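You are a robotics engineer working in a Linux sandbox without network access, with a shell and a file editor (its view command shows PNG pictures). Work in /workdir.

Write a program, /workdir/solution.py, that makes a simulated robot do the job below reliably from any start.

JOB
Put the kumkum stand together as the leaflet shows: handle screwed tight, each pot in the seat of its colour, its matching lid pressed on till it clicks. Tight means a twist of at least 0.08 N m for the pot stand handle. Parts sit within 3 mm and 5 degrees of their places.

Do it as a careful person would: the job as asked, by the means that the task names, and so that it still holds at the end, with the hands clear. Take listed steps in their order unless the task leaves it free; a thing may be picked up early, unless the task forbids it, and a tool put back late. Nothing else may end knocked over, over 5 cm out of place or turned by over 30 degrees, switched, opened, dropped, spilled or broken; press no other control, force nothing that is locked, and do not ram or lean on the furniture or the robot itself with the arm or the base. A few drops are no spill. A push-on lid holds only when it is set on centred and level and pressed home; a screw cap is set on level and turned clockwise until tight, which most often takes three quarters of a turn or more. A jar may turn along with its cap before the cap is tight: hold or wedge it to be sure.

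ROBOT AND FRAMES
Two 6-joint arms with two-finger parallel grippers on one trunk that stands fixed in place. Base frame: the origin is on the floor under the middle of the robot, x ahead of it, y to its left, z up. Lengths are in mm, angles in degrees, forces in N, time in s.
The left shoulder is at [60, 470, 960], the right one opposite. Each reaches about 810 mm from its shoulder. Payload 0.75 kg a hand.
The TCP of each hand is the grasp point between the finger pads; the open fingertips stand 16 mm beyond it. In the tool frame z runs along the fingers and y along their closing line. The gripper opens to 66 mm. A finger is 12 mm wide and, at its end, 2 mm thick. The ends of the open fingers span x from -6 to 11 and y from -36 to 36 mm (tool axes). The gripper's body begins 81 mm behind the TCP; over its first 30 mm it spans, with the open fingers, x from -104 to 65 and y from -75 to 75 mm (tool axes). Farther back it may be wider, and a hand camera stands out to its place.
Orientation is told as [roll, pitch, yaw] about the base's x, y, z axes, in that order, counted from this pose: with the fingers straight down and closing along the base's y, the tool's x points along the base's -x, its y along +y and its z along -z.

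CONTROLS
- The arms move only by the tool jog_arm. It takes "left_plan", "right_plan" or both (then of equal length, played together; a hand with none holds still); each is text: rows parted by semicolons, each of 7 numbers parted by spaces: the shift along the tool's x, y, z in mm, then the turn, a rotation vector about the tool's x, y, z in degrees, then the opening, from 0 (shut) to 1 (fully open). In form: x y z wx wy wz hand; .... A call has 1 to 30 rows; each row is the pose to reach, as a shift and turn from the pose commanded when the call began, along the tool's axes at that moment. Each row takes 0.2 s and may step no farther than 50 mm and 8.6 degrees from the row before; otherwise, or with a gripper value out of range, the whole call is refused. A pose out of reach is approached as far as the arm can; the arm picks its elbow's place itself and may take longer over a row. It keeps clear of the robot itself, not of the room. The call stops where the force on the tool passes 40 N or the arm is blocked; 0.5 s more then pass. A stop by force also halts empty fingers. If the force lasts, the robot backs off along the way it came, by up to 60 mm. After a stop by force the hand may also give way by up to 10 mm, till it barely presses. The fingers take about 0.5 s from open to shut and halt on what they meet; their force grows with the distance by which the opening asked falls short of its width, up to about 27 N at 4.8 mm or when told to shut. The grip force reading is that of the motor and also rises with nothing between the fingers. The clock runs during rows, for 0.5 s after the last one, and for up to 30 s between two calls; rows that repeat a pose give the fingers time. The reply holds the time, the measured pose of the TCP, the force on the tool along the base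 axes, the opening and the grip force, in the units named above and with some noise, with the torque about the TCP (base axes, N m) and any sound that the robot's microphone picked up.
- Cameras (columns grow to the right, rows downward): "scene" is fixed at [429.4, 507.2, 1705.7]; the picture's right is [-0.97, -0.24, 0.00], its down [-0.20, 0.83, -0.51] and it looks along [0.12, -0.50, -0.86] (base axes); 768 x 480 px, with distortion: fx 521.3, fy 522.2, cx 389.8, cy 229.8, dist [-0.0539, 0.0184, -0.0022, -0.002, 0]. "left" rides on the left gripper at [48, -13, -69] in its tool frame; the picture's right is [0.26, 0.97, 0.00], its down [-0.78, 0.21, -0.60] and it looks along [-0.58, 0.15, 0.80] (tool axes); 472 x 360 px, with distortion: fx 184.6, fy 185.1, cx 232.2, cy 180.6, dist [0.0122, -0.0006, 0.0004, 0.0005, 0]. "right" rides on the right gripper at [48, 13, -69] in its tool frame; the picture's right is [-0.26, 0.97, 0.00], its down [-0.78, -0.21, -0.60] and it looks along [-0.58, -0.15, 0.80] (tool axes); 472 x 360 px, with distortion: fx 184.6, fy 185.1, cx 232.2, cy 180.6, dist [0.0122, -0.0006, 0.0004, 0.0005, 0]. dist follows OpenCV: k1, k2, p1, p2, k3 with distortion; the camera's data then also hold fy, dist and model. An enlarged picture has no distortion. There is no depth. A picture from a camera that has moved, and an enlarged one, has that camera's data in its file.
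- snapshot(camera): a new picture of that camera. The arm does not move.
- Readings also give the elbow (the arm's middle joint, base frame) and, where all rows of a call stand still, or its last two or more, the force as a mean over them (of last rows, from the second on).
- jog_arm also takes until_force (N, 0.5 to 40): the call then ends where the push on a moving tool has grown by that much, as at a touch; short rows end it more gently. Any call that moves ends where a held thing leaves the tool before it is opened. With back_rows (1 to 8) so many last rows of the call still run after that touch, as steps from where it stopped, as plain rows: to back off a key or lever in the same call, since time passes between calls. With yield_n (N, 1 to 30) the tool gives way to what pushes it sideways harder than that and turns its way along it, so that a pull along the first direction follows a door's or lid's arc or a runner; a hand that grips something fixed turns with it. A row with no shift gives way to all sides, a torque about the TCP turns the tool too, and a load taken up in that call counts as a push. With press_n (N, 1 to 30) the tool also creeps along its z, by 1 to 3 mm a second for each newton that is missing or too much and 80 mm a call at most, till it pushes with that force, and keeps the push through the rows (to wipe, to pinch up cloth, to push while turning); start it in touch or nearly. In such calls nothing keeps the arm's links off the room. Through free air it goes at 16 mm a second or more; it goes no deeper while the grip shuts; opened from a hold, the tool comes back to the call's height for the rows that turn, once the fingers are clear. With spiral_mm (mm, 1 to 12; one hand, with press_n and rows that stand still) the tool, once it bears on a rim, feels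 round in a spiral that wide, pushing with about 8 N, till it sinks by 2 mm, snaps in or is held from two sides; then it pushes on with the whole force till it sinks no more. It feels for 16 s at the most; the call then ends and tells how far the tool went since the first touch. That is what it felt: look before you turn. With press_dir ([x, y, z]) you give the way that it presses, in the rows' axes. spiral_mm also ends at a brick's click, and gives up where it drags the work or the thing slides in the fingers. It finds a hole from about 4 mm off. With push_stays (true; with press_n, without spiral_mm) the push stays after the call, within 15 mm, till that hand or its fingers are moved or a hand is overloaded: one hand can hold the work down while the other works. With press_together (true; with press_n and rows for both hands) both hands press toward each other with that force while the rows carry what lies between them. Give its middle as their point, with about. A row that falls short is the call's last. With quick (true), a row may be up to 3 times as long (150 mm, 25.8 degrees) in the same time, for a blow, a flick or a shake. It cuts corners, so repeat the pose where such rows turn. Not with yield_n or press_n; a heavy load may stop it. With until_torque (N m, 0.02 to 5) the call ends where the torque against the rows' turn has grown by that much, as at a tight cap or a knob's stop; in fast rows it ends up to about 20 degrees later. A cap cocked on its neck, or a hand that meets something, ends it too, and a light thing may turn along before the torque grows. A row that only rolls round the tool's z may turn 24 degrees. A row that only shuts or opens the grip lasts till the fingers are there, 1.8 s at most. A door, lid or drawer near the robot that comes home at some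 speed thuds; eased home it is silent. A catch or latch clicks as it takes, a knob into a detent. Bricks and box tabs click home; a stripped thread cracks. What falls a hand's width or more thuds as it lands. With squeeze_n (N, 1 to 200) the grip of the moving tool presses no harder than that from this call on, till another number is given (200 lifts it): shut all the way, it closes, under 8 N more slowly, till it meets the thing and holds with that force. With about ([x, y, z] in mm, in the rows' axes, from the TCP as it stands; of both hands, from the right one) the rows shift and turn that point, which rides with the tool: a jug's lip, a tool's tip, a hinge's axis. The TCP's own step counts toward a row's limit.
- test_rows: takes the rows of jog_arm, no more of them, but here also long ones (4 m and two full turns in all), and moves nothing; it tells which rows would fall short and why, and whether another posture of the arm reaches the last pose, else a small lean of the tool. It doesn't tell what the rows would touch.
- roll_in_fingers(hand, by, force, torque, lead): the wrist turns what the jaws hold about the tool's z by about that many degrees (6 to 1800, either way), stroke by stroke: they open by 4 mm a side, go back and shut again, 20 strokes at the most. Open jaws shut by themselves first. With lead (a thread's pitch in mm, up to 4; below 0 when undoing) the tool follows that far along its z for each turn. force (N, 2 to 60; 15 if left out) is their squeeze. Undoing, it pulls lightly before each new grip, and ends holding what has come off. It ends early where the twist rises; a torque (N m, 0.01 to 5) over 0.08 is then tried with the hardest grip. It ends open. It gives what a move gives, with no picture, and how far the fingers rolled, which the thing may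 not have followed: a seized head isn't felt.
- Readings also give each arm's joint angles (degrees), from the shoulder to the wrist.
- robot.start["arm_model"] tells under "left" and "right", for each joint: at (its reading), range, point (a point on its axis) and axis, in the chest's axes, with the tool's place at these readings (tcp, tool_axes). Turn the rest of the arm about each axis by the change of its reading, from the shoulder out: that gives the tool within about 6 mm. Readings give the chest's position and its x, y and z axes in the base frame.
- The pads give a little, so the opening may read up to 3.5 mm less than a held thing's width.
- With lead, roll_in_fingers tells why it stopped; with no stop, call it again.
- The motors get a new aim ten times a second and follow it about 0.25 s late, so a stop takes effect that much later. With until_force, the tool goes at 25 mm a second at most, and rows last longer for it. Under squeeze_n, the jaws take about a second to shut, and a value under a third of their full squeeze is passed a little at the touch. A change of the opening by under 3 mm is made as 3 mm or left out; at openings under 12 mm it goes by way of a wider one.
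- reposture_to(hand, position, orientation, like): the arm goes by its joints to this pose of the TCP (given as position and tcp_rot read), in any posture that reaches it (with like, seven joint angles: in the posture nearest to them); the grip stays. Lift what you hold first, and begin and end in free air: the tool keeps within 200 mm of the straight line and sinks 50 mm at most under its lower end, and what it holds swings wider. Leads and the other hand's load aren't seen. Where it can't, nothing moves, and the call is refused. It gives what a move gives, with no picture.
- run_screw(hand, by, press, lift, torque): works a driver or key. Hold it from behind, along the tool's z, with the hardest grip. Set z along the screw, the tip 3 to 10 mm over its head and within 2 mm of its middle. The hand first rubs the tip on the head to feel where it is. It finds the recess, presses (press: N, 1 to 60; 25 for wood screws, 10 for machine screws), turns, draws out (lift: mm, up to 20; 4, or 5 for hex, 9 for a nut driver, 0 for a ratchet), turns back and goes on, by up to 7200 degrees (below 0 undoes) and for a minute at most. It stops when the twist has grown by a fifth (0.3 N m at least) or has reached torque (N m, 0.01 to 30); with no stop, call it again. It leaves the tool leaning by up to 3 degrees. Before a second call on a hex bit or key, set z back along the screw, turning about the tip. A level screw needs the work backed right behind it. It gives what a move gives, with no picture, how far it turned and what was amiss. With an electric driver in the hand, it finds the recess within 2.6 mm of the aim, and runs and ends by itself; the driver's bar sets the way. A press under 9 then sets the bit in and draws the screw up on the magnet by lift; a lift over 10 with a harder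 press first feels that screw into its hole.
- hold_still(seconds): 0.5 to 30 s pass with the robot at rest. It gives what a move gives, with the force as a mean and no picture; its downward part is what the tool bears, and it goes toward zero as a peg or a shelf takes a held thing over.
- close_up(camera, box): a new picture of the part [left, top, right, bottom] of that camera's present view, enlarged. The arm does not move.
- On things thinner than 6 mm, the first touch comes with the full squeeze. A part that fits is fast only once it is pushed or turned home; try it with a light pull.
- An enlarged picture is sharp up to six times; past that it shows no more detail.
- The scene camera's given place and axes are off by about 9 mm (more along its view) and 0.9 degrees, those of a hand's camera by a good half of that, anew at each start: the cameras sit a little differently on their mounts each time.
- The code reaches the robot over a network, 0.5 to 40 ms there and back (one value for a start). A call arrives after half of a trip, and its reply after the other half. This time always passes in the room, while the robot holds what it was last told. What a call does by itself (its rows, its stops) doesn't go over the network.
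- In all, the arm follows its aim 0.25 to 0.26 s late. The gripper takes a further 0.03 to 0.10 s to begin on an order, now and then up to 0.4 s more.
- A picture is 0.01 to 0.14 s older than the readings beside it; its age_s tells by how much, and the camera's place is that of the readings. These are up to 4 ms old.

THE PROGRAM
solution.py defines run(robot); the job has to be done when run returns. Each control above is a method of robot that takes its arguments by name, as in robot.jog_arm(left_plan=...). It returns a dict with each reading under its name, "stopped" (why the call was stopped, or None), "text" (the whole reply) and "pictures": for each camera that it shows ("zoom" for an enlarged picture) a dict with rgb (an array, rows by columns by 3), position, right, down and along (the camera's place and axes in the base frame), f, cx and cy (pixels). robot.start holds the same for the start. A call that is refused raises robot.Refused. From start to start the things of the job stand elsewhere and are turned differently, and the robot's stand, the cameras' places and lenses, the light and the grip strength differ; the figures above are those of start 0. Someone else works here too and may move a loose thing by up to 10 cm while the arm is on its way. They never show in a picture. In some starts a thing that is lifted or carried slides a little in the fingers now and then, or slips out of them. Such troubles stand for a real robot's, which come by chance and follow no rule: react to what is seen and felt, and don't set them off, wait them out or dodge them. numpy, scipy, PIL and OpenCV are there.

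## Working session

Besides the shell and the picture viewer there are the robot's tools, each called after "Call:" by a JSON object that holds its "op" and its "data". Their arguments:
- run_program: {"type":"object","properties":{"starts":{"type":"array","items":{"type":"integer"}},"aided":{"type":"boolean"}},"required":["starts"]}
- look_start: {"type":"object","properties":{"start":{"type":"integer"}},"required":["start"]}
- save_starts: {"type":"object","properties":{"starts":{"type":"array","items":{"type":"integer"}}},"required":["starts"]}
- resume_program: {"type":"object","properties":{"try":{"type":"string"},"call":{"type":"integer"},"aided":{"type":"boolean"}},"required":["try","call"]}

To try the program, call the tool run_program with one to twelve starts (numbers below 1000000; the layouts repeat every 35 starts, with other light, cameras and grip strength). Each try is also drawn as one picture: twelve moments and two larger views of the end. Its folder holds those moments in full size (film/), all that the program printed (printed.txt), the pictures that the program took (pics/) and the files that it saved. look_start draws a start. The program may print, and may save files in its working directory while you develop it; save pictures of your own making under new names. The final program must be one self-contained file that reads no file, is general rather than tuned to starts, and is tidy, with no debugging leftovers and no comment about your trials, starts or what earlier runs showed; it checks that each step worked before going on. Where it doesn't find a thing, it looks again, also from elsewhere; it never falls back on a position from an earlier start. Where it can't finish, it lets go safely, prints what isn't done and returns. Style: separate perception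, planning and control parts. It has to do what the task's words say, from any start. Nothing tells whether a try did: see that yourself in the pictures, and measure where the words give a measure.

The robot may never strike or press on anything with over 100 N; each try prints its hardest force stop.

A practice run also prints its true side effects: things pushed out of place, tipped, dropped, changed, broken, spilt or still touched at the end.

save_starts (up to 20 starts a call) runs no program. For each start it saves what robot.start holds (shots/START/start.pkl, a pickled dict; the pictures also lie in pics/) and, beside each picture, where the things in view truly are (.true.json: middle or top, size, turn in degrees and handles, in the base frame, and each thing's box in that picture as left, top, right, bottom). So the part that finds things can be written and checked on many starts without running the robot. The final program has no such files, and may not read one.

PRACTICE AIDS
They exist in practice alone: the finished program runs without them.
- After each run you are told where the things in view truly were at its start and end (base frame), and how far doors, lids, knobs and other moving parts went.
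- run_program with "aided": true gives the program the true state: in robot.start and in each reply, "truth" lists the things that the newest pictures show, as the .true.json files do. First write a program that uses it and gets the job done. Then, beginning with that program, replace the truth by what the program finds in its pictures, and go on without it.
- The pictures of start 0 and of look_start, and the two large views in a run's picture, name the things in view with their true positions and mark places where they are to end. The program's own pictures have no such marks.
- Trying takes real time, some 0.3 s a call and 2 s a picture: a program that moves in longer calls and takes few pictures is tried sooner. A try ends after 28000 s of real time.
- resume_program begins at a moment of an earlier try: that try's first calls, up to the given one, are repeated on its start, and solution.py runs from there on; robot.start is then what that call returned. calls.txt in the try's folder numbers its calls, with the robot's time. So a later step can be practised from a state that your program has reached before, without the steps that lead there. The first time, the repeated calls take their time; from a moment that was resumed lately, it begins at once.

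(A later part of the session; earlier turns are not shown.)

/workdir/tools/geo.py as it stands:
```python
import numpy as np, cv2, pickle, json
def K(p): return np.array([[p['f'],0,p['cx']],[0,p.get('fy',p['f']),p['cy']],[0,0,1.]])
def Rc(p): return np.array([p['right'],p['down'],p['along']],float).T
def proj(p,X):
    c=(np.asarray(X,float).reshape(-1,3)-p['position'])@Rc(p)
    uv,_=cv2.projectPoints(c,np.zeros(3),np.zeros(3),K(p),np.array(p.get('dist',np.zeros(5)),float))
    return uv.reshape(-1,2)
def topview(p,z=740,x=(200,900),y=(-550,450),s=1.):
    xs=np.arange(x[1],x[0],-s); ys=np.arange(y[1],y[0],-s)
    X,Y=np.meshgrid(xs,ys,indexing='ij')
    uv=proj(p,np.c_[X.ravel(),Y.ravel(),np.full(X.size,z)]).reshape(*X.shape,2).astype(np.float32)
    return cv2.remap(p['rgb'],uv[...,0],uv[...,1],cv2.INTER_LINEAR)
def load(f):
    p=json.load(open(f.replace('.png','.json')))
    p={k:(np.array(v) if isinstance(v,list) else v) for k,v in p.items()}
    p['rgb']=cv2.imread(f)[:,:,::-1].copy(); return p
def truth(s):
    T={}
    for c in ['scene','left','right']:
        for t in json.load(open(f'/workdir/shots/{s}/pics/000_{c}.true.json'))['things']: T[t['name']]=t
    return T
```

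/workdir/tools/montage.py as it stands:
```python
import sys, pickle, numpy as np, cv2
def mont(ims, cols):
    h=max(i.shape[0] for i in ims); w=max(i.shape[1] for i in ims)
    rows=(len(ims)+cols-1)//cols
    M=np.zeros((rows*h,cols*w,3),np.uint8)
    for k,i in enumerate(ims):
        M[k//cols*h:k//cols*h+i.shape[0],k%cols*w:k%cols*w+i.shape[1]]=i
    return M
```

View /workdir/view/a.png

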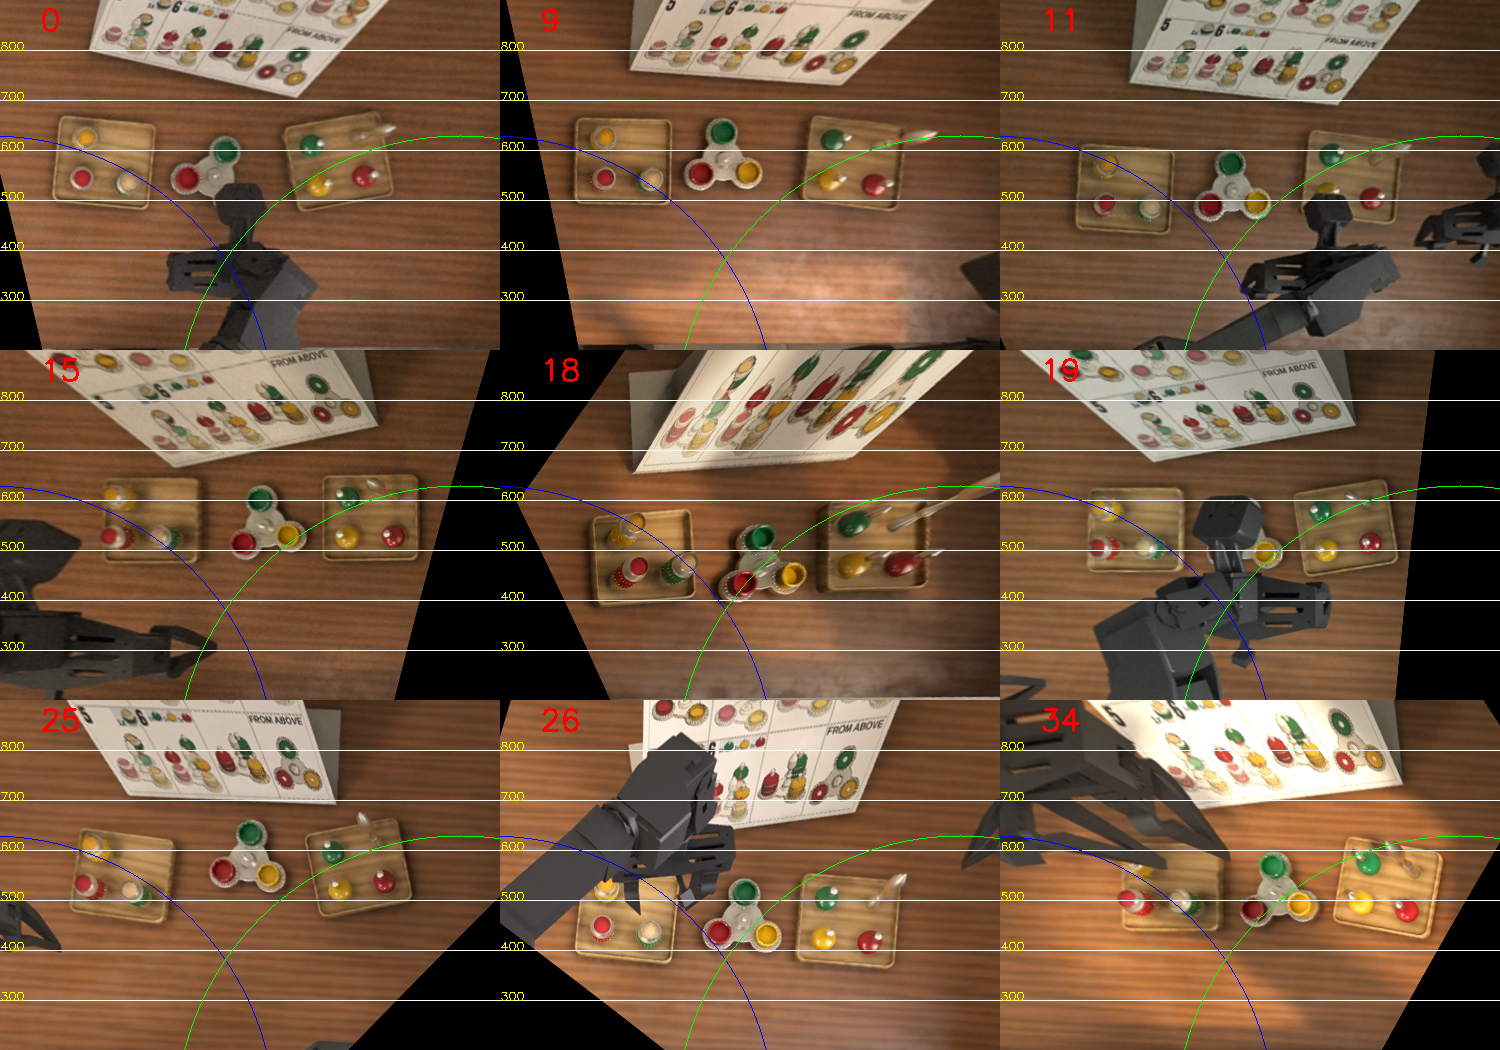

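View /workdir/view/b.png

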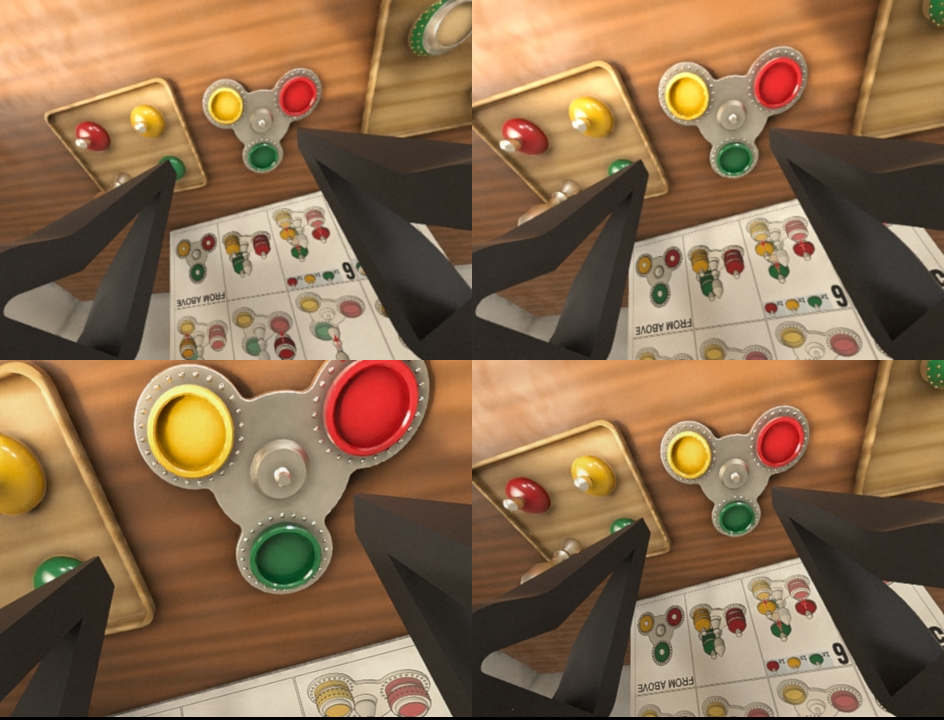

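```bash
cd /workdir; cat > tools/exp_base.py <<'E'
import numpy as np, cv2, pickle, time
from scipy.spatial.transform import Rotation as Rot
np.set_printoptions(suppress=True,precision=2,linewidth=200)
R0=np.diag([-1.,1,-1])
def rot(rpy): return Rot.from_euler('xyz',rpy,degrees=True).as_matrix()@R0
def tilted(yaw,tilt): return rot([0,-tilt,yaw])
class Arm:
    def __init__(s,robot,side):
        s.r=robot; s.side=side; s.upd(robot.start); s.cp=s.p.copy(); s.cR=R0.copy(); s.open=1; s.sh=np.array([60,470 if side=='left' else -470,960.])
    def az(s,p): return np.degrees(np.arctan2(p[1]-s.sh[1],p[0]-s.sh[0]))
    def upd(s,d):
        s.d=d; s.p=np.array(d[s.side+'_position']); s.R=rot(d[s.side+'_tcp_rot'])
    def go(s,p,R=None,hold=0,step=30,quiet=False,**kw):
        if R is None: R=s.cR
        dp=s.cR.T@(np.array(p)-s.cp); w=Rot.from_matrix(s.cR.T@R).as_rotvec(degrees=True)
        n=int(max(1,np.ceil(np.linalg.norm(dp)/step),np.ceil(np.linalg.norm(w)/8)))
        rows=[np.r_[dp*k/n,w*k/n,s.open] for k in list(range(1,n+1))+[n]*hold]
        d=s.r.jog_arm(**{s.side+'_plan':'; '.join(' '.join(f'{x:.3f}' for x in r) for r in rows)},**kw)
        s.cp=np.array(p,float); s.cR=R; s.upd(d)
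        if not quiet: print(s.side[0],'cmd',s.cp.round(1),'at',s.p,'err',(s.p-s.cp).round(1),Rot.from_matrix(s.R@R.T).as_rotvec(degrees=True).round(1),'F',d[s.side+'_ft_force'],d[s.side+'_joint angles'],d[s.side+'_grip_width'],d['stopped'] or '')
        return d
E
cat tools/exp_base.py > solution.py; cat >> solution.py <<'E'
def run(robot):
    T={t['name']:np.array(t['centre']) for t in robot.start['truth']}
    L=Arm(robot,'left'); R=Arm(robot,'right')
    d=L.go([300,400,1000],R0)
    p0=np.array([310,0,830.])
    R.go(p0+[0,0,60],tilted(R.az(p0),0)); R.go(p0)
    a=np.radians(R.az(p0)); er=np.array([np.cos(a),np.sin(a),0]); et=np.array([-er[1],er[0],0]); ez=np.array([0,0,1.])
    for e,n in [(er,'rad'),(et,'tan'),(ez,'z')]:
        print(n)
        for dx in [2,4,6,8,10,8,6,4,2,0,-2,-4,-6,-3,0]:
            d=R.go(p0+e*dx,quiet=True)
            print(dx,np.array([er,et,ez])@(R.p-p0),Rot.from_matrix(R.R@R.cR.T).as_rotvec(degrees=True).round(1),np.array([er,et,ez])@d['right_ft_force'],d['right_joint angles'])
    for k in range(3):
        d=robot.hold_still(seconds=1); print(d['right_position'])
    st=T['three-seat pot stand']
    log=[]
    def shot(A,box=None):
        d=robot.snapshot(camera=A.side); log.append((A.side,{k:v for k,v in A.d.items() if k!='pictures'},d['pictures']))
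        if box: 
            d=robot.close_up(camera=A.side,box=box); log.append((A.side,{k:v for k,v in A.d.items() if k!='pictures'},d['pictures']))
    az=R.az(st)
    for off,z,tilt,yaw in [(60,900,0,az),(60,850,0,az),(20,850,25,az),(20,820,35,az),(60,850,0,0),(60,850,0,az+50)]:
        e=np.array([np.cos(np.radians(az)),np.sin(np.radians(az)),0])
        R.go(np.r_[st[:2],z]-e*off,tilted(yaw,tilt)); shot(R,[120,30,356,210])
    h=T['pot stand handle']; az=R.az(h); e=np.array([np.cos(np.radians(az)),np.sin(np.radians(az)),0])
    R.go(np.r_[h[:2],920]-e*40,tilted(az,10)); shot(R,[120,30,356,210])
    R.go(np.r_[h[:2],870]-e*10,tilted(az,15)); shot(R,[120,30,356,210])
    h=T['yellow pot lid']; az=R.az(h)
    R.go(np.r_[h[:2],880],tilted(az,0)); shot(R,[120,30,356,210])
    R.go(np.r_[h[:2],815],tilted(az,0)); shot(R,[120,30,356,210])
    R.go(np.r_[h[:2],900],tilted(az,0))
    h=T['red powder pot']; az=L.az(h)
    L.go(np.r_[h[:2],880],tilted(az,10)); shot(L,[120,30,356,210])
    L.go(np.r_[h[:2],815],tilted(az,10)); shot(L,[120,30,356,210])
    L.open=0; L.go(np.r_[h[:2],850],hold=4); shot(L,[120,30,356,210])
    pickle.dump(log,open('log.pkl','wb'))
E
```

```text
(no output)
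```

Call:
{"op": "run_program", "data": {"starts": [7], "aided": true}}

```text
start 7: the program ran to its end; ended at 66 s after 91 calls; force stops 0; side effects: none; picture: runs/005_start7/film.png
truly, at the start (base frame, mm): three-seat pot stand middle [551.0, -84.0, 754.0], turned -96.0 degrees; red powder pot middle [482.0, 195.0, 762.0], turned -90.0 degrees; yellow powder pot middle [560.0, 195.0, 762.0], turned -90.0 degrees; green powder pot middle [482.0, 105.0, 762.0], turned -90.0 degrees; pot stand handle middle [584.0, -326.0, 791.0], turned -88.0 degrees; red pot lid middle [506.0, -328.0, 763.0], turned -88.0 degrees; yellow pot lid middle [504.0, -239.0, 763.0], turned -88.0 degrees; green pot lid middle [582.0, -236.0, 763.0], turned -88.0 degrees; powder pot tray middle [520.0, 150.0, 746.0], turned -90.0 degrees; pot lid tray middle [543.0, -282.0, 748.0], turned -88.0 degrees
truly, at the end (base frame, mm): three-seat pot stand middle [485.0, -38.0, 754.0], turned -99.0 degrees; red powder pot middle [482.0, 195.0, 762.0], turned -90.0 degrees; yellow powder pot middle [560.0, 195.0, 762.0], turned -90.0 degrees; green powder pot middle [482.0, 105.0, 762.0], turned -90.0 degrees; pot stand handle middle [584.0, -326.0, 791.0], turned -88.0 degrees; red pot lid middle [506.0, -328.0, 763.0], turned -88.0 degrees; yellow pot lid middle [504.0, -239.0, 763.0], turned -88.0 degrees; green pot lid middle [582.0, -236.0, 763.0], turned -88.0 degrees; powder pot tray middle [520.0, 150.0, 746.0], turned -90.0 degrees; pot lid tray middle [543.0, -282.0, 748.0], turned -88.0 degrees; kumkum stand leaflet middle [795.0, -84.0, 873.0], turned -82.0 degrees
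62.0, 44.5, 0.0, 66.2, -0.3, 70.0, 0.0]
-3 [-1.19 -0.52 -3.7 ] [-0.7  0.   0.1] [-0.98 -0.07 -0.4 ] [62.0, 44.5, 0.0, 66.2, -0.3, 70.0, 0.0]
0 [-2.45 -0.51 -3.7 ] [-1.   0.2  0. ] [ 1.14  1.06 -0.6 ] [62.0, 44.5, 0.0, 66.2, -0.3, 70.3, 0.0]
[309.2, -2.6, 826.2]
[309.1, -2.7, 826.1]
[309.1, -2.9, 826.0]
r cmd [ 503.8 -121.1  900. ] at [ 500.7 -124.   899.7] err [-3.1 -2.9 -0.3] [-0.6  0.6  0.2] F [-8.1, -7.1, -1.5] [38.2, 48.5, 0.0, 44.4, -0.1, 88.1, -0.3] 66.0 
r cmd [ 503.8 -121.1  850. ] at [ 502.  -121.4  855.5] err [-1.8 -0.3  5.5] [-0.2  0.3  0.2] F [1.7, -1.1, 1.0] [38.3, 50.2, 0.0, 49.5, 0.0, 80.7, -0.2] 66.0 
r cmd [535.3 -96.4 850. ] at [530.5 -98.3 834.5] err [ -4.8  -1.9 -15.5] [-1.7  1.7  0.1] F [7.7, 5.6, -2.5] [38.4, 43.0, 0.0, 70.6, -0.4, 43.9, 0.2] 66.0 
r cmd [535.3 -96.4 820. ] at [529.3 -98.7 803.3] err [ -6.   -2.3 -16.7] [-1.6  1.9  0.5] F [7.4, 5.7, -4.6] [38.3, 42.0, 0.0, 82.9, 0.1, 22.7, -0.4] 66.0 
r cmd [ 503.8 -121.1  850. ] at [ 501.5 -121.   848. ] err [-2.3  0.1 -2. ] [-0.6  0.3  0.7] F [-8.3, -6.9, -1.0] [38.4, 50.8, 0.0, 49.9, -0.2, 80.0, 37.7] 66.0 
r cmd [ 503.8 -121.1  850. ] at [ 501.3 -121.2  847.9] err [-2.5 -0.1 -2.1] [-0.6  0.7 -0.1] F [-6.6, -5.0, 0.7] [38.3, 51.0, 0.0, 49.5, 0.0, 80.4, -49.8] 66.0 
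r cmd [ 545.4 -336.6  920. ] at [ 545.6 -334.2  911.1] err [ 0.2  2.4 -8.9] [-0.4  1.8  0.4] F [7.9, 2.5, -0.5] [15.6, 27.2, 0.0, 80.4, 0.1, 64.2, -0.3] 66.0 
r cmd [ 574.4 -328.6  870. ] at [ 572.8 -326.6  874.7] err [-1.6  2.   4.7] [0.1 0.5 0.3] F [0.8, 0.1, 1.6] [15.5, 31.3, 0.0, 81.8, 0.2, 52.5, -0.2] 66.0 
r cmd [ 504. -239.  880.] at [ 501.3 -239.1  879.9] err [-2.7 -0.1 -0.1] [-0.3  0.5  0.3] F [-8.4, -4.0, 0.2] [27.6, 33.8, 0.0, 75.0, 0.0, 71.9, -0.2] 66.0 
r cmd [ 504. -239.  815.] at [ 502.8 -238.7  819.3] err [-1.2  0.3  4.3] [-0.1  0.3  0.2] F [1.8, 0.8, 1.9] [27.6, 38.7, 0.0, 78.6, 0.0, 63.0, -0.2] 66.0 
r cmd [ 504. -239.  900.] at [ 499.9 -240.   886.6] err [ -4.1  -1.  -13.4] [-1.1  2.1  0.3] F [1.0, -0.2, -2.3] [27.6, 34.3, 0.0, 72.8, 0.0, 75.4, -0.3] 66.0 
l cmd [482. 195. 880.] at [476.6 198.2 884.4] err [-5.4  3.2  4.4] [ 0.5  1.1 -0.1] F [-5.4, 4.4, 1.6] [33.0, 27.4, 0.0, 85.6, 0.2, 58.2, -0.3] 66.0 
l cmd [482. 195. 815.] at [481.  194.8 821.5] err [-1.  -0.2  6.5] [-0.   0.4 -0.4] F [1.1, -1.5, 1.7] [33.0, 33.5, 0.0, 88.6, 0.4, 48.3, -0.7] 66.0 
l cmd [482. 195. 850.] at [477.3 198.2 838.1] err [ -4.7   3.2 -11.9] [ 1.2  1.8 -0.5] F [-0.3, -0.4, -3.4] [33.0, 31.9, 0.0, 87.5, 0.1, 52.7, -0.7] 0.0
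```

```bash
cd /workdir; r=runs/005_start7; head -52 $r/printed.txt; ls $r; python3 -c "
import sys,glob; sys.path.insert(0,'tools')
from montage import *
f=sorted(glob.glob('$r/pics/*zoom*.png'))
cv2.imwrite('view/a.png',mont([cv2.imread(x) for x in f[1:]],4))
"
```

```text
l cmd [ 300.  400. 1000.] at [ 304.1  402.6 1004.7] err [4.1 2.6 4.7] [-0.1  0.9 -0.3] F [4.2, -1.4, 0.9] [15.2, -18.4, 0.0, 119.7, 0.3, 79.5, 14.7] 66.0 
r cmd [310.   0. 890.] at [307.3  -1.3 888.3] err [-2.7 -1.3 -1.7] [-1.1  0.3 -0.1] F [-4.2, -7.7, -1.0] [62.2, 40.5, 0.0, 61.3, -0.2, 79.3, 0.3] 66.0 
r cmd [310.   0. 830.] at [307.9  -0.2 835.7] err [-2.1 -0.2  5.7] [-0.5  0.1 -0.1] F [0.8, 1.4, 2.3] [62.3, 43.7, 0.0, 65.8, -0.2, 71.1, 0.3] 66.0 
rad
2 [-2.23  1.64  1.  ] [-1.   0.3 -0.1] [-6.59  0.46  0.8 ] [62.3, 44.2, 0.0, 65.9, -0.2, 71.0, 0.3]
4 [-0.57  1.51 -1.  ] [-1.1  0.3 -0.1] [-8.99  0.09  0.4 ] [62.3, 44.8, 0.0, 65.1, -0.2, 71.2, 0.3]
6 [ 1.25  1.69 -1.2 ] [-1.1  0.3 -0.1] [-8.17 -0.61  0.7 ] [62.2, 45.2, 0.0, 64.4, -0.2, 71.5, 0.3]
8 [ 3.49  1.74 -1.1 ] [-1.   0.3 -0.1] [-9.69 -0.51  0.3 ] [62.2, 45.6, 0.0, 63.5, -0.2, 71.9, 0.3]
10 [ 5.64  1.53 -0.3 ] [-1.1  0.3 -0.1] [-9.34 -0.32  0.3 ] [62.2, 46.1, 0.0, 62.5, -0.2, 72.5, 0.3]
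8 [ 6.    1.49 -0.6 ] [-1.1  0.3 -0.1] [ 0.9 -0.2  1.6] [62.2, 46.2, 0.0, 62.4, -0.2, 72.6, 0.3]
6 [ 3.85  1.71 -3.8 ] [-1.2  0.4  0. ] [5.68 0.19 0.2 ] [62.2, 46.2, 0.0, 63.1, -0.2, 72.1, 0.3]
4 [ 0.41  1.35 -8.6 ] [-1.7  0.7  0. ] [ 8.88  0.76 -0.7 ] [62.3, 46.2, 0.0, 64.0, -0.2, 71.7, 0.3]
2 [ -2.86   1.76 -12.6 ] [-2.2  1.   0. ] [11.77 -0.2  -2.3 ] [62.3, 46.2, 0.0, 64.9, -0.2, 71.4, 0.3]
0 [ -4.78   1.53 -12.6 ] [-2.1  0.9  0. ] [10.64  0.45 -1.5 ] [62.3, 45.8, 0.0, 65.7, -0.2, 70.9, 0.3]
-2 [ -6.97   1.61 -12.  ] [-2.2  1.   0. ] [ 9.97  0.43 -2.4 ] [62.3, 45.3, 0.0, 66.4, -0.2, 70.7, 0.3]
-4 [ -8.99   1.56 -12.1 ] [-2.1  0.9  0. ] [ 9.54 -0.25 -1.7 ] [62.3, 44.8, 0.0, 67.5, -0.3, 70.1, 0.3]
-6 [-10.15   1.62 -12.5 ] [-2.1  0.9  0. ] [ 9.92  0.29 -1.6 ] [62.3, 44.6, 0.0, 67.8, -0.3, 69.9, 0.3]
-3 [-10.15   1.62 -12.4 ] [-2.2  0.8  0. ] [-0.5  0.3 -2.9] [62.2, 44.6, 0.0, 67.8, -0.3, 69.9, 0.3]
0 [-6.22  1.68 -7.2 ] [-1.7  0.6  0. ] [-4.48  0.11 -1.7 ] [62.2, 44.6, 0.0, 66.8, -0.3, 70.4, 0.3]
tan
2 [-6.08  1.64 -7.  ] [-1.7  0.6  0. ] [-4.83 -0.08 -1.2 ] [62.2, 44.6, 0.0, 66.8, -0.3, 70.5, 0.3]
4 [-5.73  1.82 -6.1 ] [-1.6  0.5  0. ] [-5.64 -1.53 -1.2 ] [62.3, 44.6, 0.0, 66.6, -0.3, 70.6, 0.4]
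6 [-4.85  4.22 -4.8 ] [-1.6  0.5  0. ] [-5.31 -0.45 -1.2 ] [62.5, 44.6, 0.0, 66.3, -0.3, 70.8, 0.6]
8 [-4.95  6.54 -4.7 ] [-1.6  0.5  0. ] [-0.54 -0.06 -1.1 ] [62.8, 44.6, 0.0, 66.3, -0.3, 70.8, 0.8]
10 [-4.53  9.15 -4.7 ] [-1.6  0.5  0. ] [-0.96 -0.96  0.1 ] [63.1, 44.6, 0.0, 66.3, -0.3, 70.8, 1.1]
8 [-4.49  9.5  -4.7 ] [-1.6  0.5  0. ] [-1.08  0.33  0.2 ] [63.1, 44.6, 0.0, 66.3, -0.3, 70.8, 1.1]
6 [-4.53  9.15 -4.7 ] [-1.6  0.5  0.1] [ 1.68  0.67 -0.1 ] [63.1, 44.6, 0.0, 66.3, -0.3, 70.8, 1.0]
4 [-4.55  6.42 -4.6 ] [-1.6  0.5  0.1] [-0.25  0.89 -0.5 ] [62.8, 44.6, 0.0, 66.3, -0.3, 70.8, 0.8]
2 [-4.62  4.   -4.5 ] [-1.6  0.5  0. ] [-1.93  0.22 -0.1 ] [62.5, 44.6, 0.0, 66.3, -0.3, 70.7, 0.6]
0 [-4.18  2.53 -4.6 ] [-1.4  0.4  0. ] [3.48 0.49 0.5 ] [62.4, 44.6, 0.0, 66.3, -0.3, 70.6, 0.4]
-2 [-4.09  0.88 -4.8 ] [-1.4  0.4  0. ] [ 0.63 -0.12  0.9 ] [62.2, 44.6, 0.0, 66.3, -0.3, 70.6, 0.2]
-4 [-4.11 -1.85 -4.6 ] [-1.4  0.4  0.1] [-1.56 -0.26  0.1 ] [61.9, 44.6, 0.0, 66.3, -0.3, 70.6, -0.1]
-6 [-4.19 -4.04 -4.9 ] [-1.4  0.4  0.1] [0.44 0.46 0.4 ] [61.7, 44.6, 0.0, 66.3, -0.3, 70.6, -0.4]
-3 [-4.19 -4.04 -4.8 ] [-1.4  0.4  0. ] [2.15 0.01 0.5 ] [61.7, 44.6, 0.0, 66.3, -0.3, 70.6, -0.3]
0 [-4.22 -1.   -4.6 ] [-1.4  0.4  0. ] [-2.77 -0.34 -0.7 ] [62.0, 44.6, 0.0, 66.3, -0.3, 70.6, 0.0]
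z
2 [-4.18 -0.87 -4.6 ] [-1.4  0.4  0. ] [ 1.21  0.08 -0.5 ] [62.0, 44.6, 0.0, 66.3, -0.3, 70.6, 0.0]
4 [-4.95 -0.71 -4.5 ] [-1.6  0.5  0. ] [-0.08 -0.49 -1.7 ] [62.0, 44.6, 0.0, 66.3, -0.3, 70.8, 0.0]
6 [-6.34 -0.65 -4.1 ] [-2.   0.7  0. ] [-3.62 -0.23 -1.7 ] [62.0, 44.5, 0.0, 66.3, -0.3, 71.4, 0.0]
8 [-6.25 -0.6  -3.9 ] [-2.   0.7  0. ] [ 0.57  0.42 -2.1 ] [62.0, 44.5, 0.0, 66.2, -0.3, 71.4, 0.0]
10 [-6.65 -0.7  -3.  ] [-2.2  0.8  0. ] [-1.79 -0.05 -1.3 ] [62.0, 44.5, 0.0, 66.1, -0.3, 71.7, 0.0]
8 [-6.51 -0.75 -2.8 ] [-2.1  0.8  0. ] [-0.62 -0.11 -2.2 ] [62.0, 44.5, 0.0, 66.1, -0.3, 71.7, 0.0]
6 [-6.2  -0.69 -2.6 ] [-2.   0.7  0. ] [-0.05  0.09 -1.2 ] [62.0, 44.5, 0.0, 66.1, -0.3, 71.6, 0.0]
4 [-5.71 -0.55 -2.6 ] [-1.9  0.7  0. ] [-0.85  0.11 -1.1 ] [62.0, 44.5, 0.0, 66.1, -0.3, 71.5, 0.0]
2 [-4.45 -0.78 -2.7 ] [-1.6  0.5  0. ] [3.06 1.06 0.  ] [62.0, 44.5, 0.0, 66.0, -0.3, 71.1, 0.0]
0 [-3.61 -0.67 -2.6 ] [-1.4  0.4  0. ] [ 1.08 -0.33  1.1 ] [62.0, 44.5, 0.0, 66.0, -0.3, 70.9, 0.0]
-2 [-2.54 -0.56 -2.6 ] [-1.2  0.3  0. ] [ 0.28 -0.31  1.1 ] [62.0, 44.5, 0.0, 66.1, -0.3, 70.7, 0.0]
-4 [-1.82 -0.63 -2.9 ] [-0.9  0.2  0. ] [0.22 0.01 1.3 ] [62.0, 44.5, 0.0, 66.1, -0.3, 70.4, 0.0]
-6 [-1.06 -0.56 -3.5 ] [-0.7  0.   0.1] [2.45 0.29 0.5 ] [62.0, 44.5, 0.0, 66.2, -0.3, 70.0, 0.0]
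-3 [-1.19 -0.52 -3.7 ] [-0.7  0.   0.1] [-0.98 -0.07 -0.4 ] [62.0, 44.5, 0.0, 66.2, -0.3, 70.0, 0.0]
0 [-2.45 -0.51 -3.7 ] [-1.   0.2  0. ] [ 1.14  1.06 -0.6 ] [62.0, 44.5, 0.0, 66.2, -0.3, 70.3, 0.0]
[309.2, -2.6, 826.2]
calls.txt
film
film.png
log.pkl
pics
printed.txt
solution.py
```

View /workdir/view/a.png

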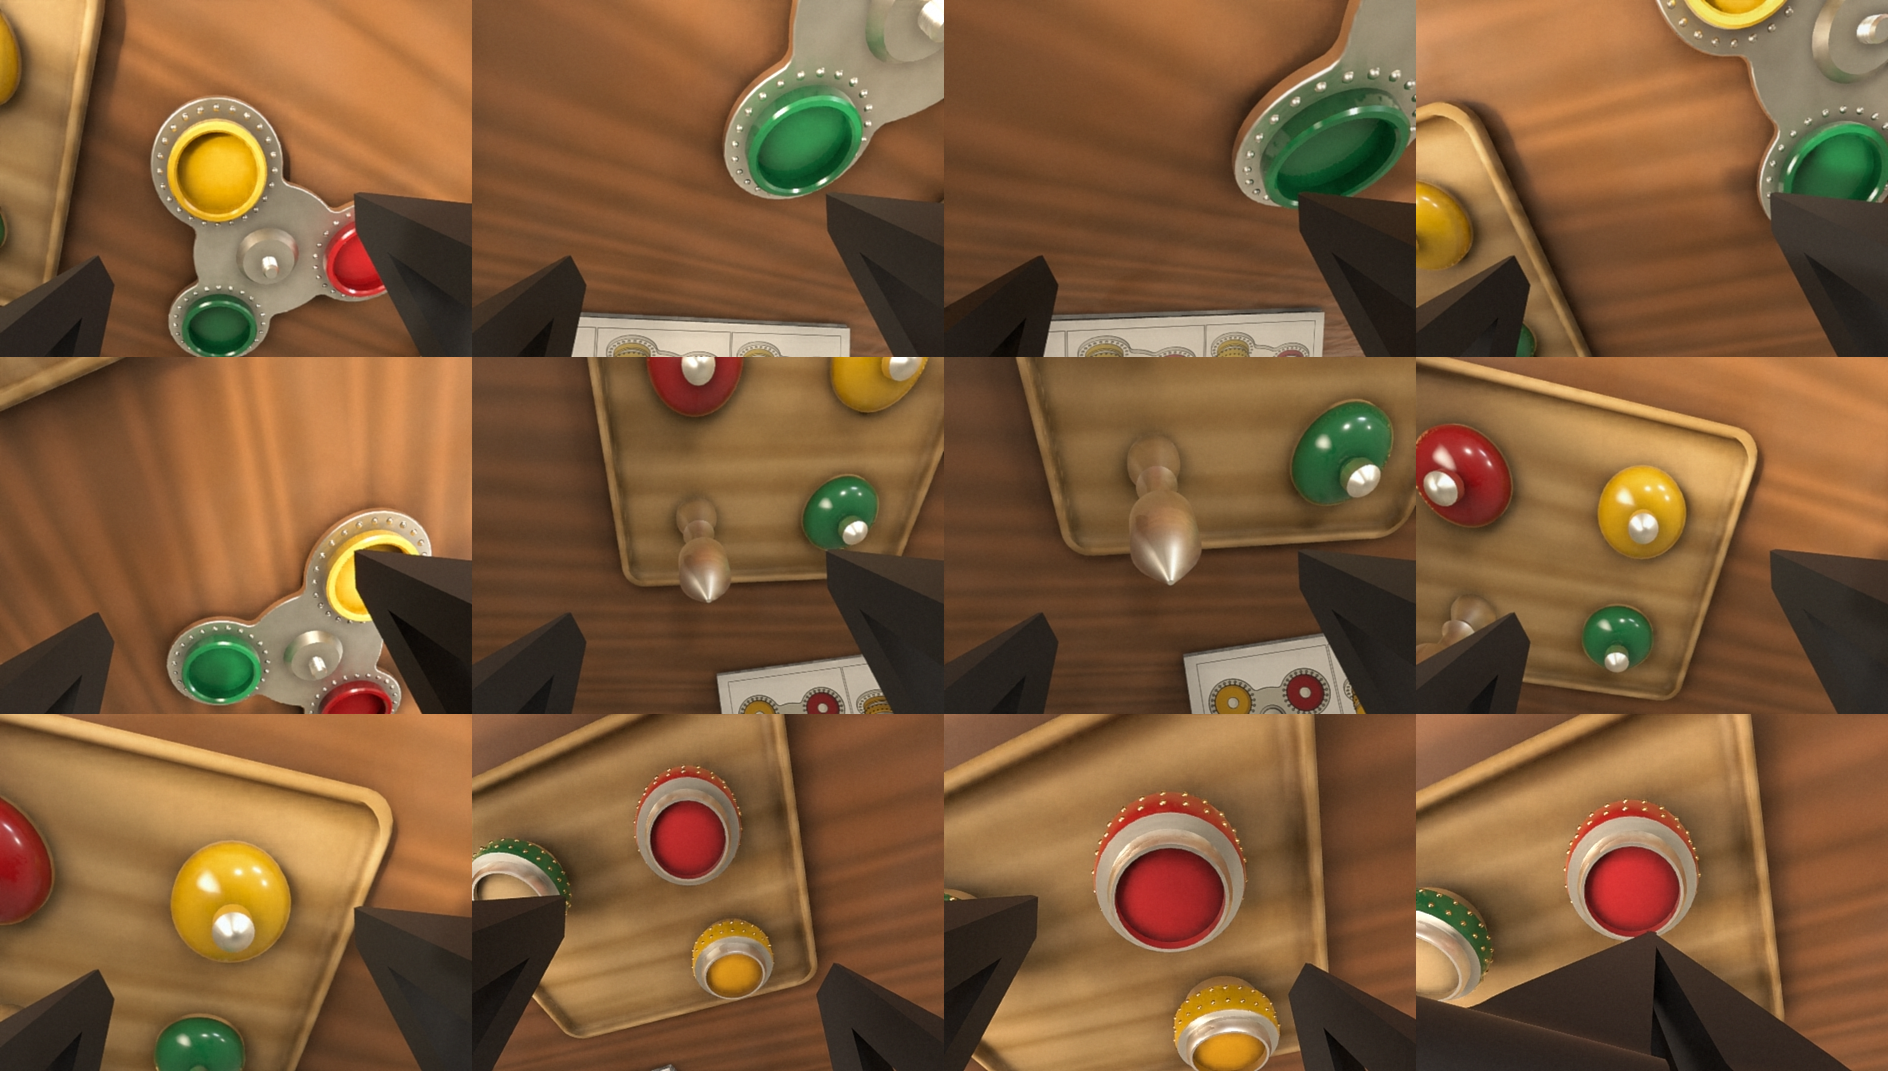

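```bash
cd /workdir; mkdir -p src; cat > src/a_geometry.py <<'E'
import cv2
import numpy as np
from scipy.spatial.transform import Rotation

# ----------------------------------------------------------------------------------------
# Geometry (mm and degrees; a pose is a 4 x 4 matrix)
# ----------------------------------------------------------------------------------------

UP = np.array([0.0, 0.0, 1.0])


def unit(vector):
    return vector / max(np.linalg.norm(vector), 1e-9)


def turn(rotation_vector):
    return Rotation.from_rotvec(rotation_vector, degrees=True).as_matrix()


def turn_vector(matrix):
    return Rotation.from_matrix(matrix[:3, :3]).as_rotvec(degrees=True)


def turn_between(a, b):
    """The smallest rotation that takes direction a to direction b."""
    return turn(unit(np.cross(a, b)) * angle_between(a, b))


def angle_between(a, b):
    return np.degrees(np.arctan2(np.linalg.norm(np.cross(a, b)), np.dot(a, b)))


def wrap(angle):
    return (angle + 180.0) % 360.0 - 180.0


def bearing(vector):
    return np.degrees(np.arctan2(vector[1], vector[0]))


def heading(angle):
    return np.array([np.cos(np.radians(angle)), np.sin(np.radians(angle)), 0.0])


def pose(position=(0.0, 0.0, 0.0), rotation=None):
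    matrix = np.eye(4)
    matrix[:3, 3] = position
    if rotation is not None:
        matrix[:3, :3] = rotation
    return matrix


def inverse(frame):
    return pose(-frame[:3, :3].T @ frame[:3, 3], frame[:3, :3].T)


def apply(frame, points):
    return np.asarray(points, float) @ frame[:3, :3].T + frame[:3, 3]


def shifted(frame, shift):
    return pose(frame[:3, 3] + shift, frame[:3, :3])


def turned_about(frame, point, rotation):
    return pose(point + rotation @ (frame[:3, 3] - point), rotation @ frame[:3, :3])
E
cat > tools/lathe0.py <<'E'
import sys; sys.path.insert(0,'/workdir/src'); sys.path.insert(0,'/workdir/tools')
from a_geometry import *
from geo import *
from montage import mont
def circ(r,z,c=(0,0)):
    t=np.linspace(0,2*np.pi,90); return np.c_[c[0]+r*np.cos(t),c[1]+r*np.sin(t),np.full(90,z)]
def campose(p): return pose(p['position'],Rc(p))
def backproj_plane(p,uv,z):
    d=Rc(p)@np.array([(uv[0]-p['cx'])/p['f'],(uv[1]-p['cy'])/p['f'],1]); return p['position']+d*(z-p['position'][2])/d[2]
E
cat tools/exp_base.py > solution.py; cat >> solution.py <<'E'
def proj(p,X):
    c=np.array([p['right'],p['down'],p['along']])@(np.array(X)-p['position']); return np.array([p['cx']+p['f']*c[0]/c[2],p['cy']+p['f']*c[1]/c[2]]),c[2]
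def run(robot):
    L=Arm(robot,'left'); R=Arm(robot,'right')
    log=[]
    def T(name):
        d=robot.snapshot(camera='scene')
        return np.array([t['centre'] for t in d['truth'] if t['name']==name][0])
    def shot(A,name,X,size):
        d=robot.snapshot(camera=A.side); p=d['pictures'][A.side]
        uv,z=proj(p,X); h=size*p['f']/z
        box=[max(0,uv[0]-h*1.31),max(0,uv[1]-h),min(472,uv[0]+h*1.31),min(360,uv[1]+h)]
        d2=robot.close_up(camera=A.side,box=[int(b) for b in box])
        log.append((name,A.side,{k:v for k,v in A.d.items() if k!='pictures'},p,d2['pictures']['zoom'],d2.get('truth')))
    def view(A,name,X,size,elev,dist,dyaw=0):
        az=A.az(X)+dyaw; tilt=min(50,max(0,90-elev-22))
        Rt=tilted(az,tilt); e=np.array([np.cos(np.radians(az))*np.cos(np.radians(elev)),np.sin(np.radians(az))*np.cos(np.radians(elev)),-np.sin(np.radians(elev))])
        cam=X-e*dist; p=cam-Rt@np.array([48,13 if A.side=='right' else -13,-69])
        A.go(p,Rt,quiet=True); shot(A,name,X,size)
    L.go([300,400,1000],R0); R.go([300,-400,1000],R0)
    X=T('red powder pot')
    for elev,dist in [(80,140),(60,140),(40,150),(25,200)]: view(L,'pot',X,45,elev,dist)
    L.go([300,400,1000],R0)
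    X=T('yellow pot lid')
    for elev,dist in [(80,140),(60,140),(40,150),(25,200)]: view(R,'lid',X,45,elev,dist)
    R.go([400,-300,1000],R0)
    X=T('pot stand handle')
    for elev,dist in [(65,190),(50,190),(35,210),(20,260)]: view(R,'handle',X,65,elev,dist)
    R.go([350,-200,1000],R0)
    X=T('three-seat pot stand')
    for elev,dist in [(75,220),(60,200),(45,190),(30,220)]: view(R,'stand',X,90,elev,dist)
    R.go([350,-200,950],R0)
    for o in [1,.7,.38,.2,0]:
        R.open=o; R.go([350,-200,950],hold=5); shot(R,'fingers',R.p,45)
    pickle.dump(log,open('log.pkl','wb'))
E
```

```text
(no output)
```

Call:
{"op": "run_program", "data": {"starts": [4], "aided": true}}

```text
start 4: the program ran to its end; ended at 44 s after 73 calls; force stops 0; side effects: none; picture: runs/006_start4/film.png
truly, at the start (base frame, mm): three-seat pot stand middle [491.0, -26.0, 754.0], turned -89.0 degrees; red powder pot middle [420.0, 237.0, 762.0], turned -85.0 degrees; yellow powder pot middle [498.0, 244.0, 762.0], turned -85.0 degrees; green powder pot middle [428.0, 148.0, 762.0], turned -85.0 degrees; pot stand handle middle [507.0, -291.0, 791.0], turned -97.0 degrees; red pot lid middle [430.0, -281.0, 763.0], turned -97.0 degrees; yellow pot lid middle [441.0, -192.0, 763.0], turned -97.0 degrees; green pot lid middle [518.0, -201.0, 763.0], turned -97.0 degrees; pot lid tray middle [473.0, -241.0, 748.0], turned -97.0 degrees; powder pot tray middle [462.0, 196.0, 746.0], turned -85.0 degrees; kumkum stand leaflet middle [722.0, -7.0, 873.0], turned -86.0 degrees
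truly, at the end (base frame, mm): three-seat pot stand middle [491.0, -26.0, 754.0], turned -89.0 degrees; red powder pot middle [420.0, 237.0, 762.0], turned -85.0 degrees; yellow powder pot middle [498.0, 244.0, 762.0], turned -85.0 degrees; green powder pot middle [428.0, 148.0, 762.0], turned -85.0 degrees; pot stand handle middle [507.0, -291.0, 791.0], turned -97.0 degrees; red pot lid middle [430.0, -281.0, 763.0], turned -97.0 degrees; yellow pot lid middle [441.0, -192.0, 763.0], turned -97.0 degrees; green pot lid middle [518.0, -201.0, 763.0], turned -97.0 degrees; powder pot tray middle [462.0, 196.0, 746.0], turned -85.0 degrees; pot lid tray middle [473.0, -241.0, 748.0], turned -97.0 degrees
l cmd [ 300.  400. 1000.] at [ 299.9  398.5 1004.7] err [-0.1 -1.5  4.7] [ 0.2  1.1 -0.2] F [3.3, -1.8, 1.7] [16.5, -18.7, 0.0, 120.0, 0.1, 79.8, 16.2] 65.9 
r cmd [ 300. -400. 1000.] at [ 302.  -399.2 1002.3] err [2.  0.8 2.3] [-0.1  0.4  0.1] F [2.9, 3.0, 1.0] [16.3, -18.7, 0.0, 120.5, 0.0, 78.7, 16.2] 65.9 
l cmd [ 300.  400. 1000.] at [ 365.7  355.1 1010.6] err [ 65.7 -44.9  10.6] [ 6.5  9.9 -0.5] F [-4.1, 1.2, -1.0] [22.0, 2.2, 0.0, 97.7, -2.3, 91.8, 21.7] 65.9 
r cmd [ 400. -300. 1000.] at [ 451.9 -264.2  992.5] err [51.9 35.8 -7.5] [-5.9  7.9  0.4] F [-5.3, -2.9, -1.8] [28.4, 24.2, 0.0, 69.5, -1.5, 96.1, 27.9] 65.9 
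r cmd [ 350. -200. 1000.] at [ 403.8 -167.   986.6] err [ 53.8  33.  -13.4] [-6.3  7.7  0.4] F [-5.0, -4.2, -1.2] [41.3, 27.9, 0.0, 64.8, 0.3, 97.3, 40.9] 65.9 
r cmd [ 350. -200.  950.] at [ 272.4 -172.4 1003.6] err [-77.6  27.6  53.6] [ -9.    6.7 -24.3] F [0.4, 0.7, -2.9] [53.2, 9.2, 0.0, 89.8, 2.3, 91.9, 77.4] 65.9 
r cmd [ 350. -200.  950.] at [ 272.4 -172.7 1004.7] err [-77.6  27.3  54.7] [ -9.    6.8 -24.4] F [1.4, 1.2, -3.2] [53.1, 9.2, 0.0, 89.7, 2.5, 92.1, 77.4] 65.9 
r cmd [ 350. -200.  950.] at [ 272.2 -172.7 1005.2] err [-77.8  27.3  55.2] [ -8.9   6.8 -24.4] F [0.0, 0.1, -2.9] [53.1, 9.1, 0.0, 89.6, 2.5, 92.2, 77.4] 46.1 
r cmd [ 350. -200.  950.] at [ 272.5 -172.7 1005.7] err [-77.5  27.3  55.7] [ -8.9   6.8 -24.4] F [0.9, 1.0, -2.9] [53.1, 9.1, 0.0, 89.5, 2.5, 92.2, 77.4] 25.1 
r cmd [ 350. -200.  950.] at [ 272.6 -172.6 1006.2] err [-77.4  27.4  56.2] [ -8.8   6.8 -24.4] F [1.4, 0.4, -1.8] [53.1, 9.1, 0.0, 89.5, 2.5, 92.2, 77.4] 13.0 
r cmd [ 350. -200.  950.] at [ 272.6 -172.5 1006.6] err [-77.4  27.5  56.6] [ -8.7   6.8 -24.4] F [1.7, 1.7, -0.7] [53.1, 9.0, 0.0, 89.4, 2.5, 92.2, 77.4] 0.0
```

```bash
cd /workdir; r=runs/006_start4; python3 -c "
import sys,glob; sys.path.insert(0,'tools')
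from montage import *
f=sorted(glob.glob('$r/pics/*zoom*.png'))
cv2.imwrite('view/a.png',mont([cv2.imread(x) for x in f[:20]],4))
"
```

```text
(no output)
```

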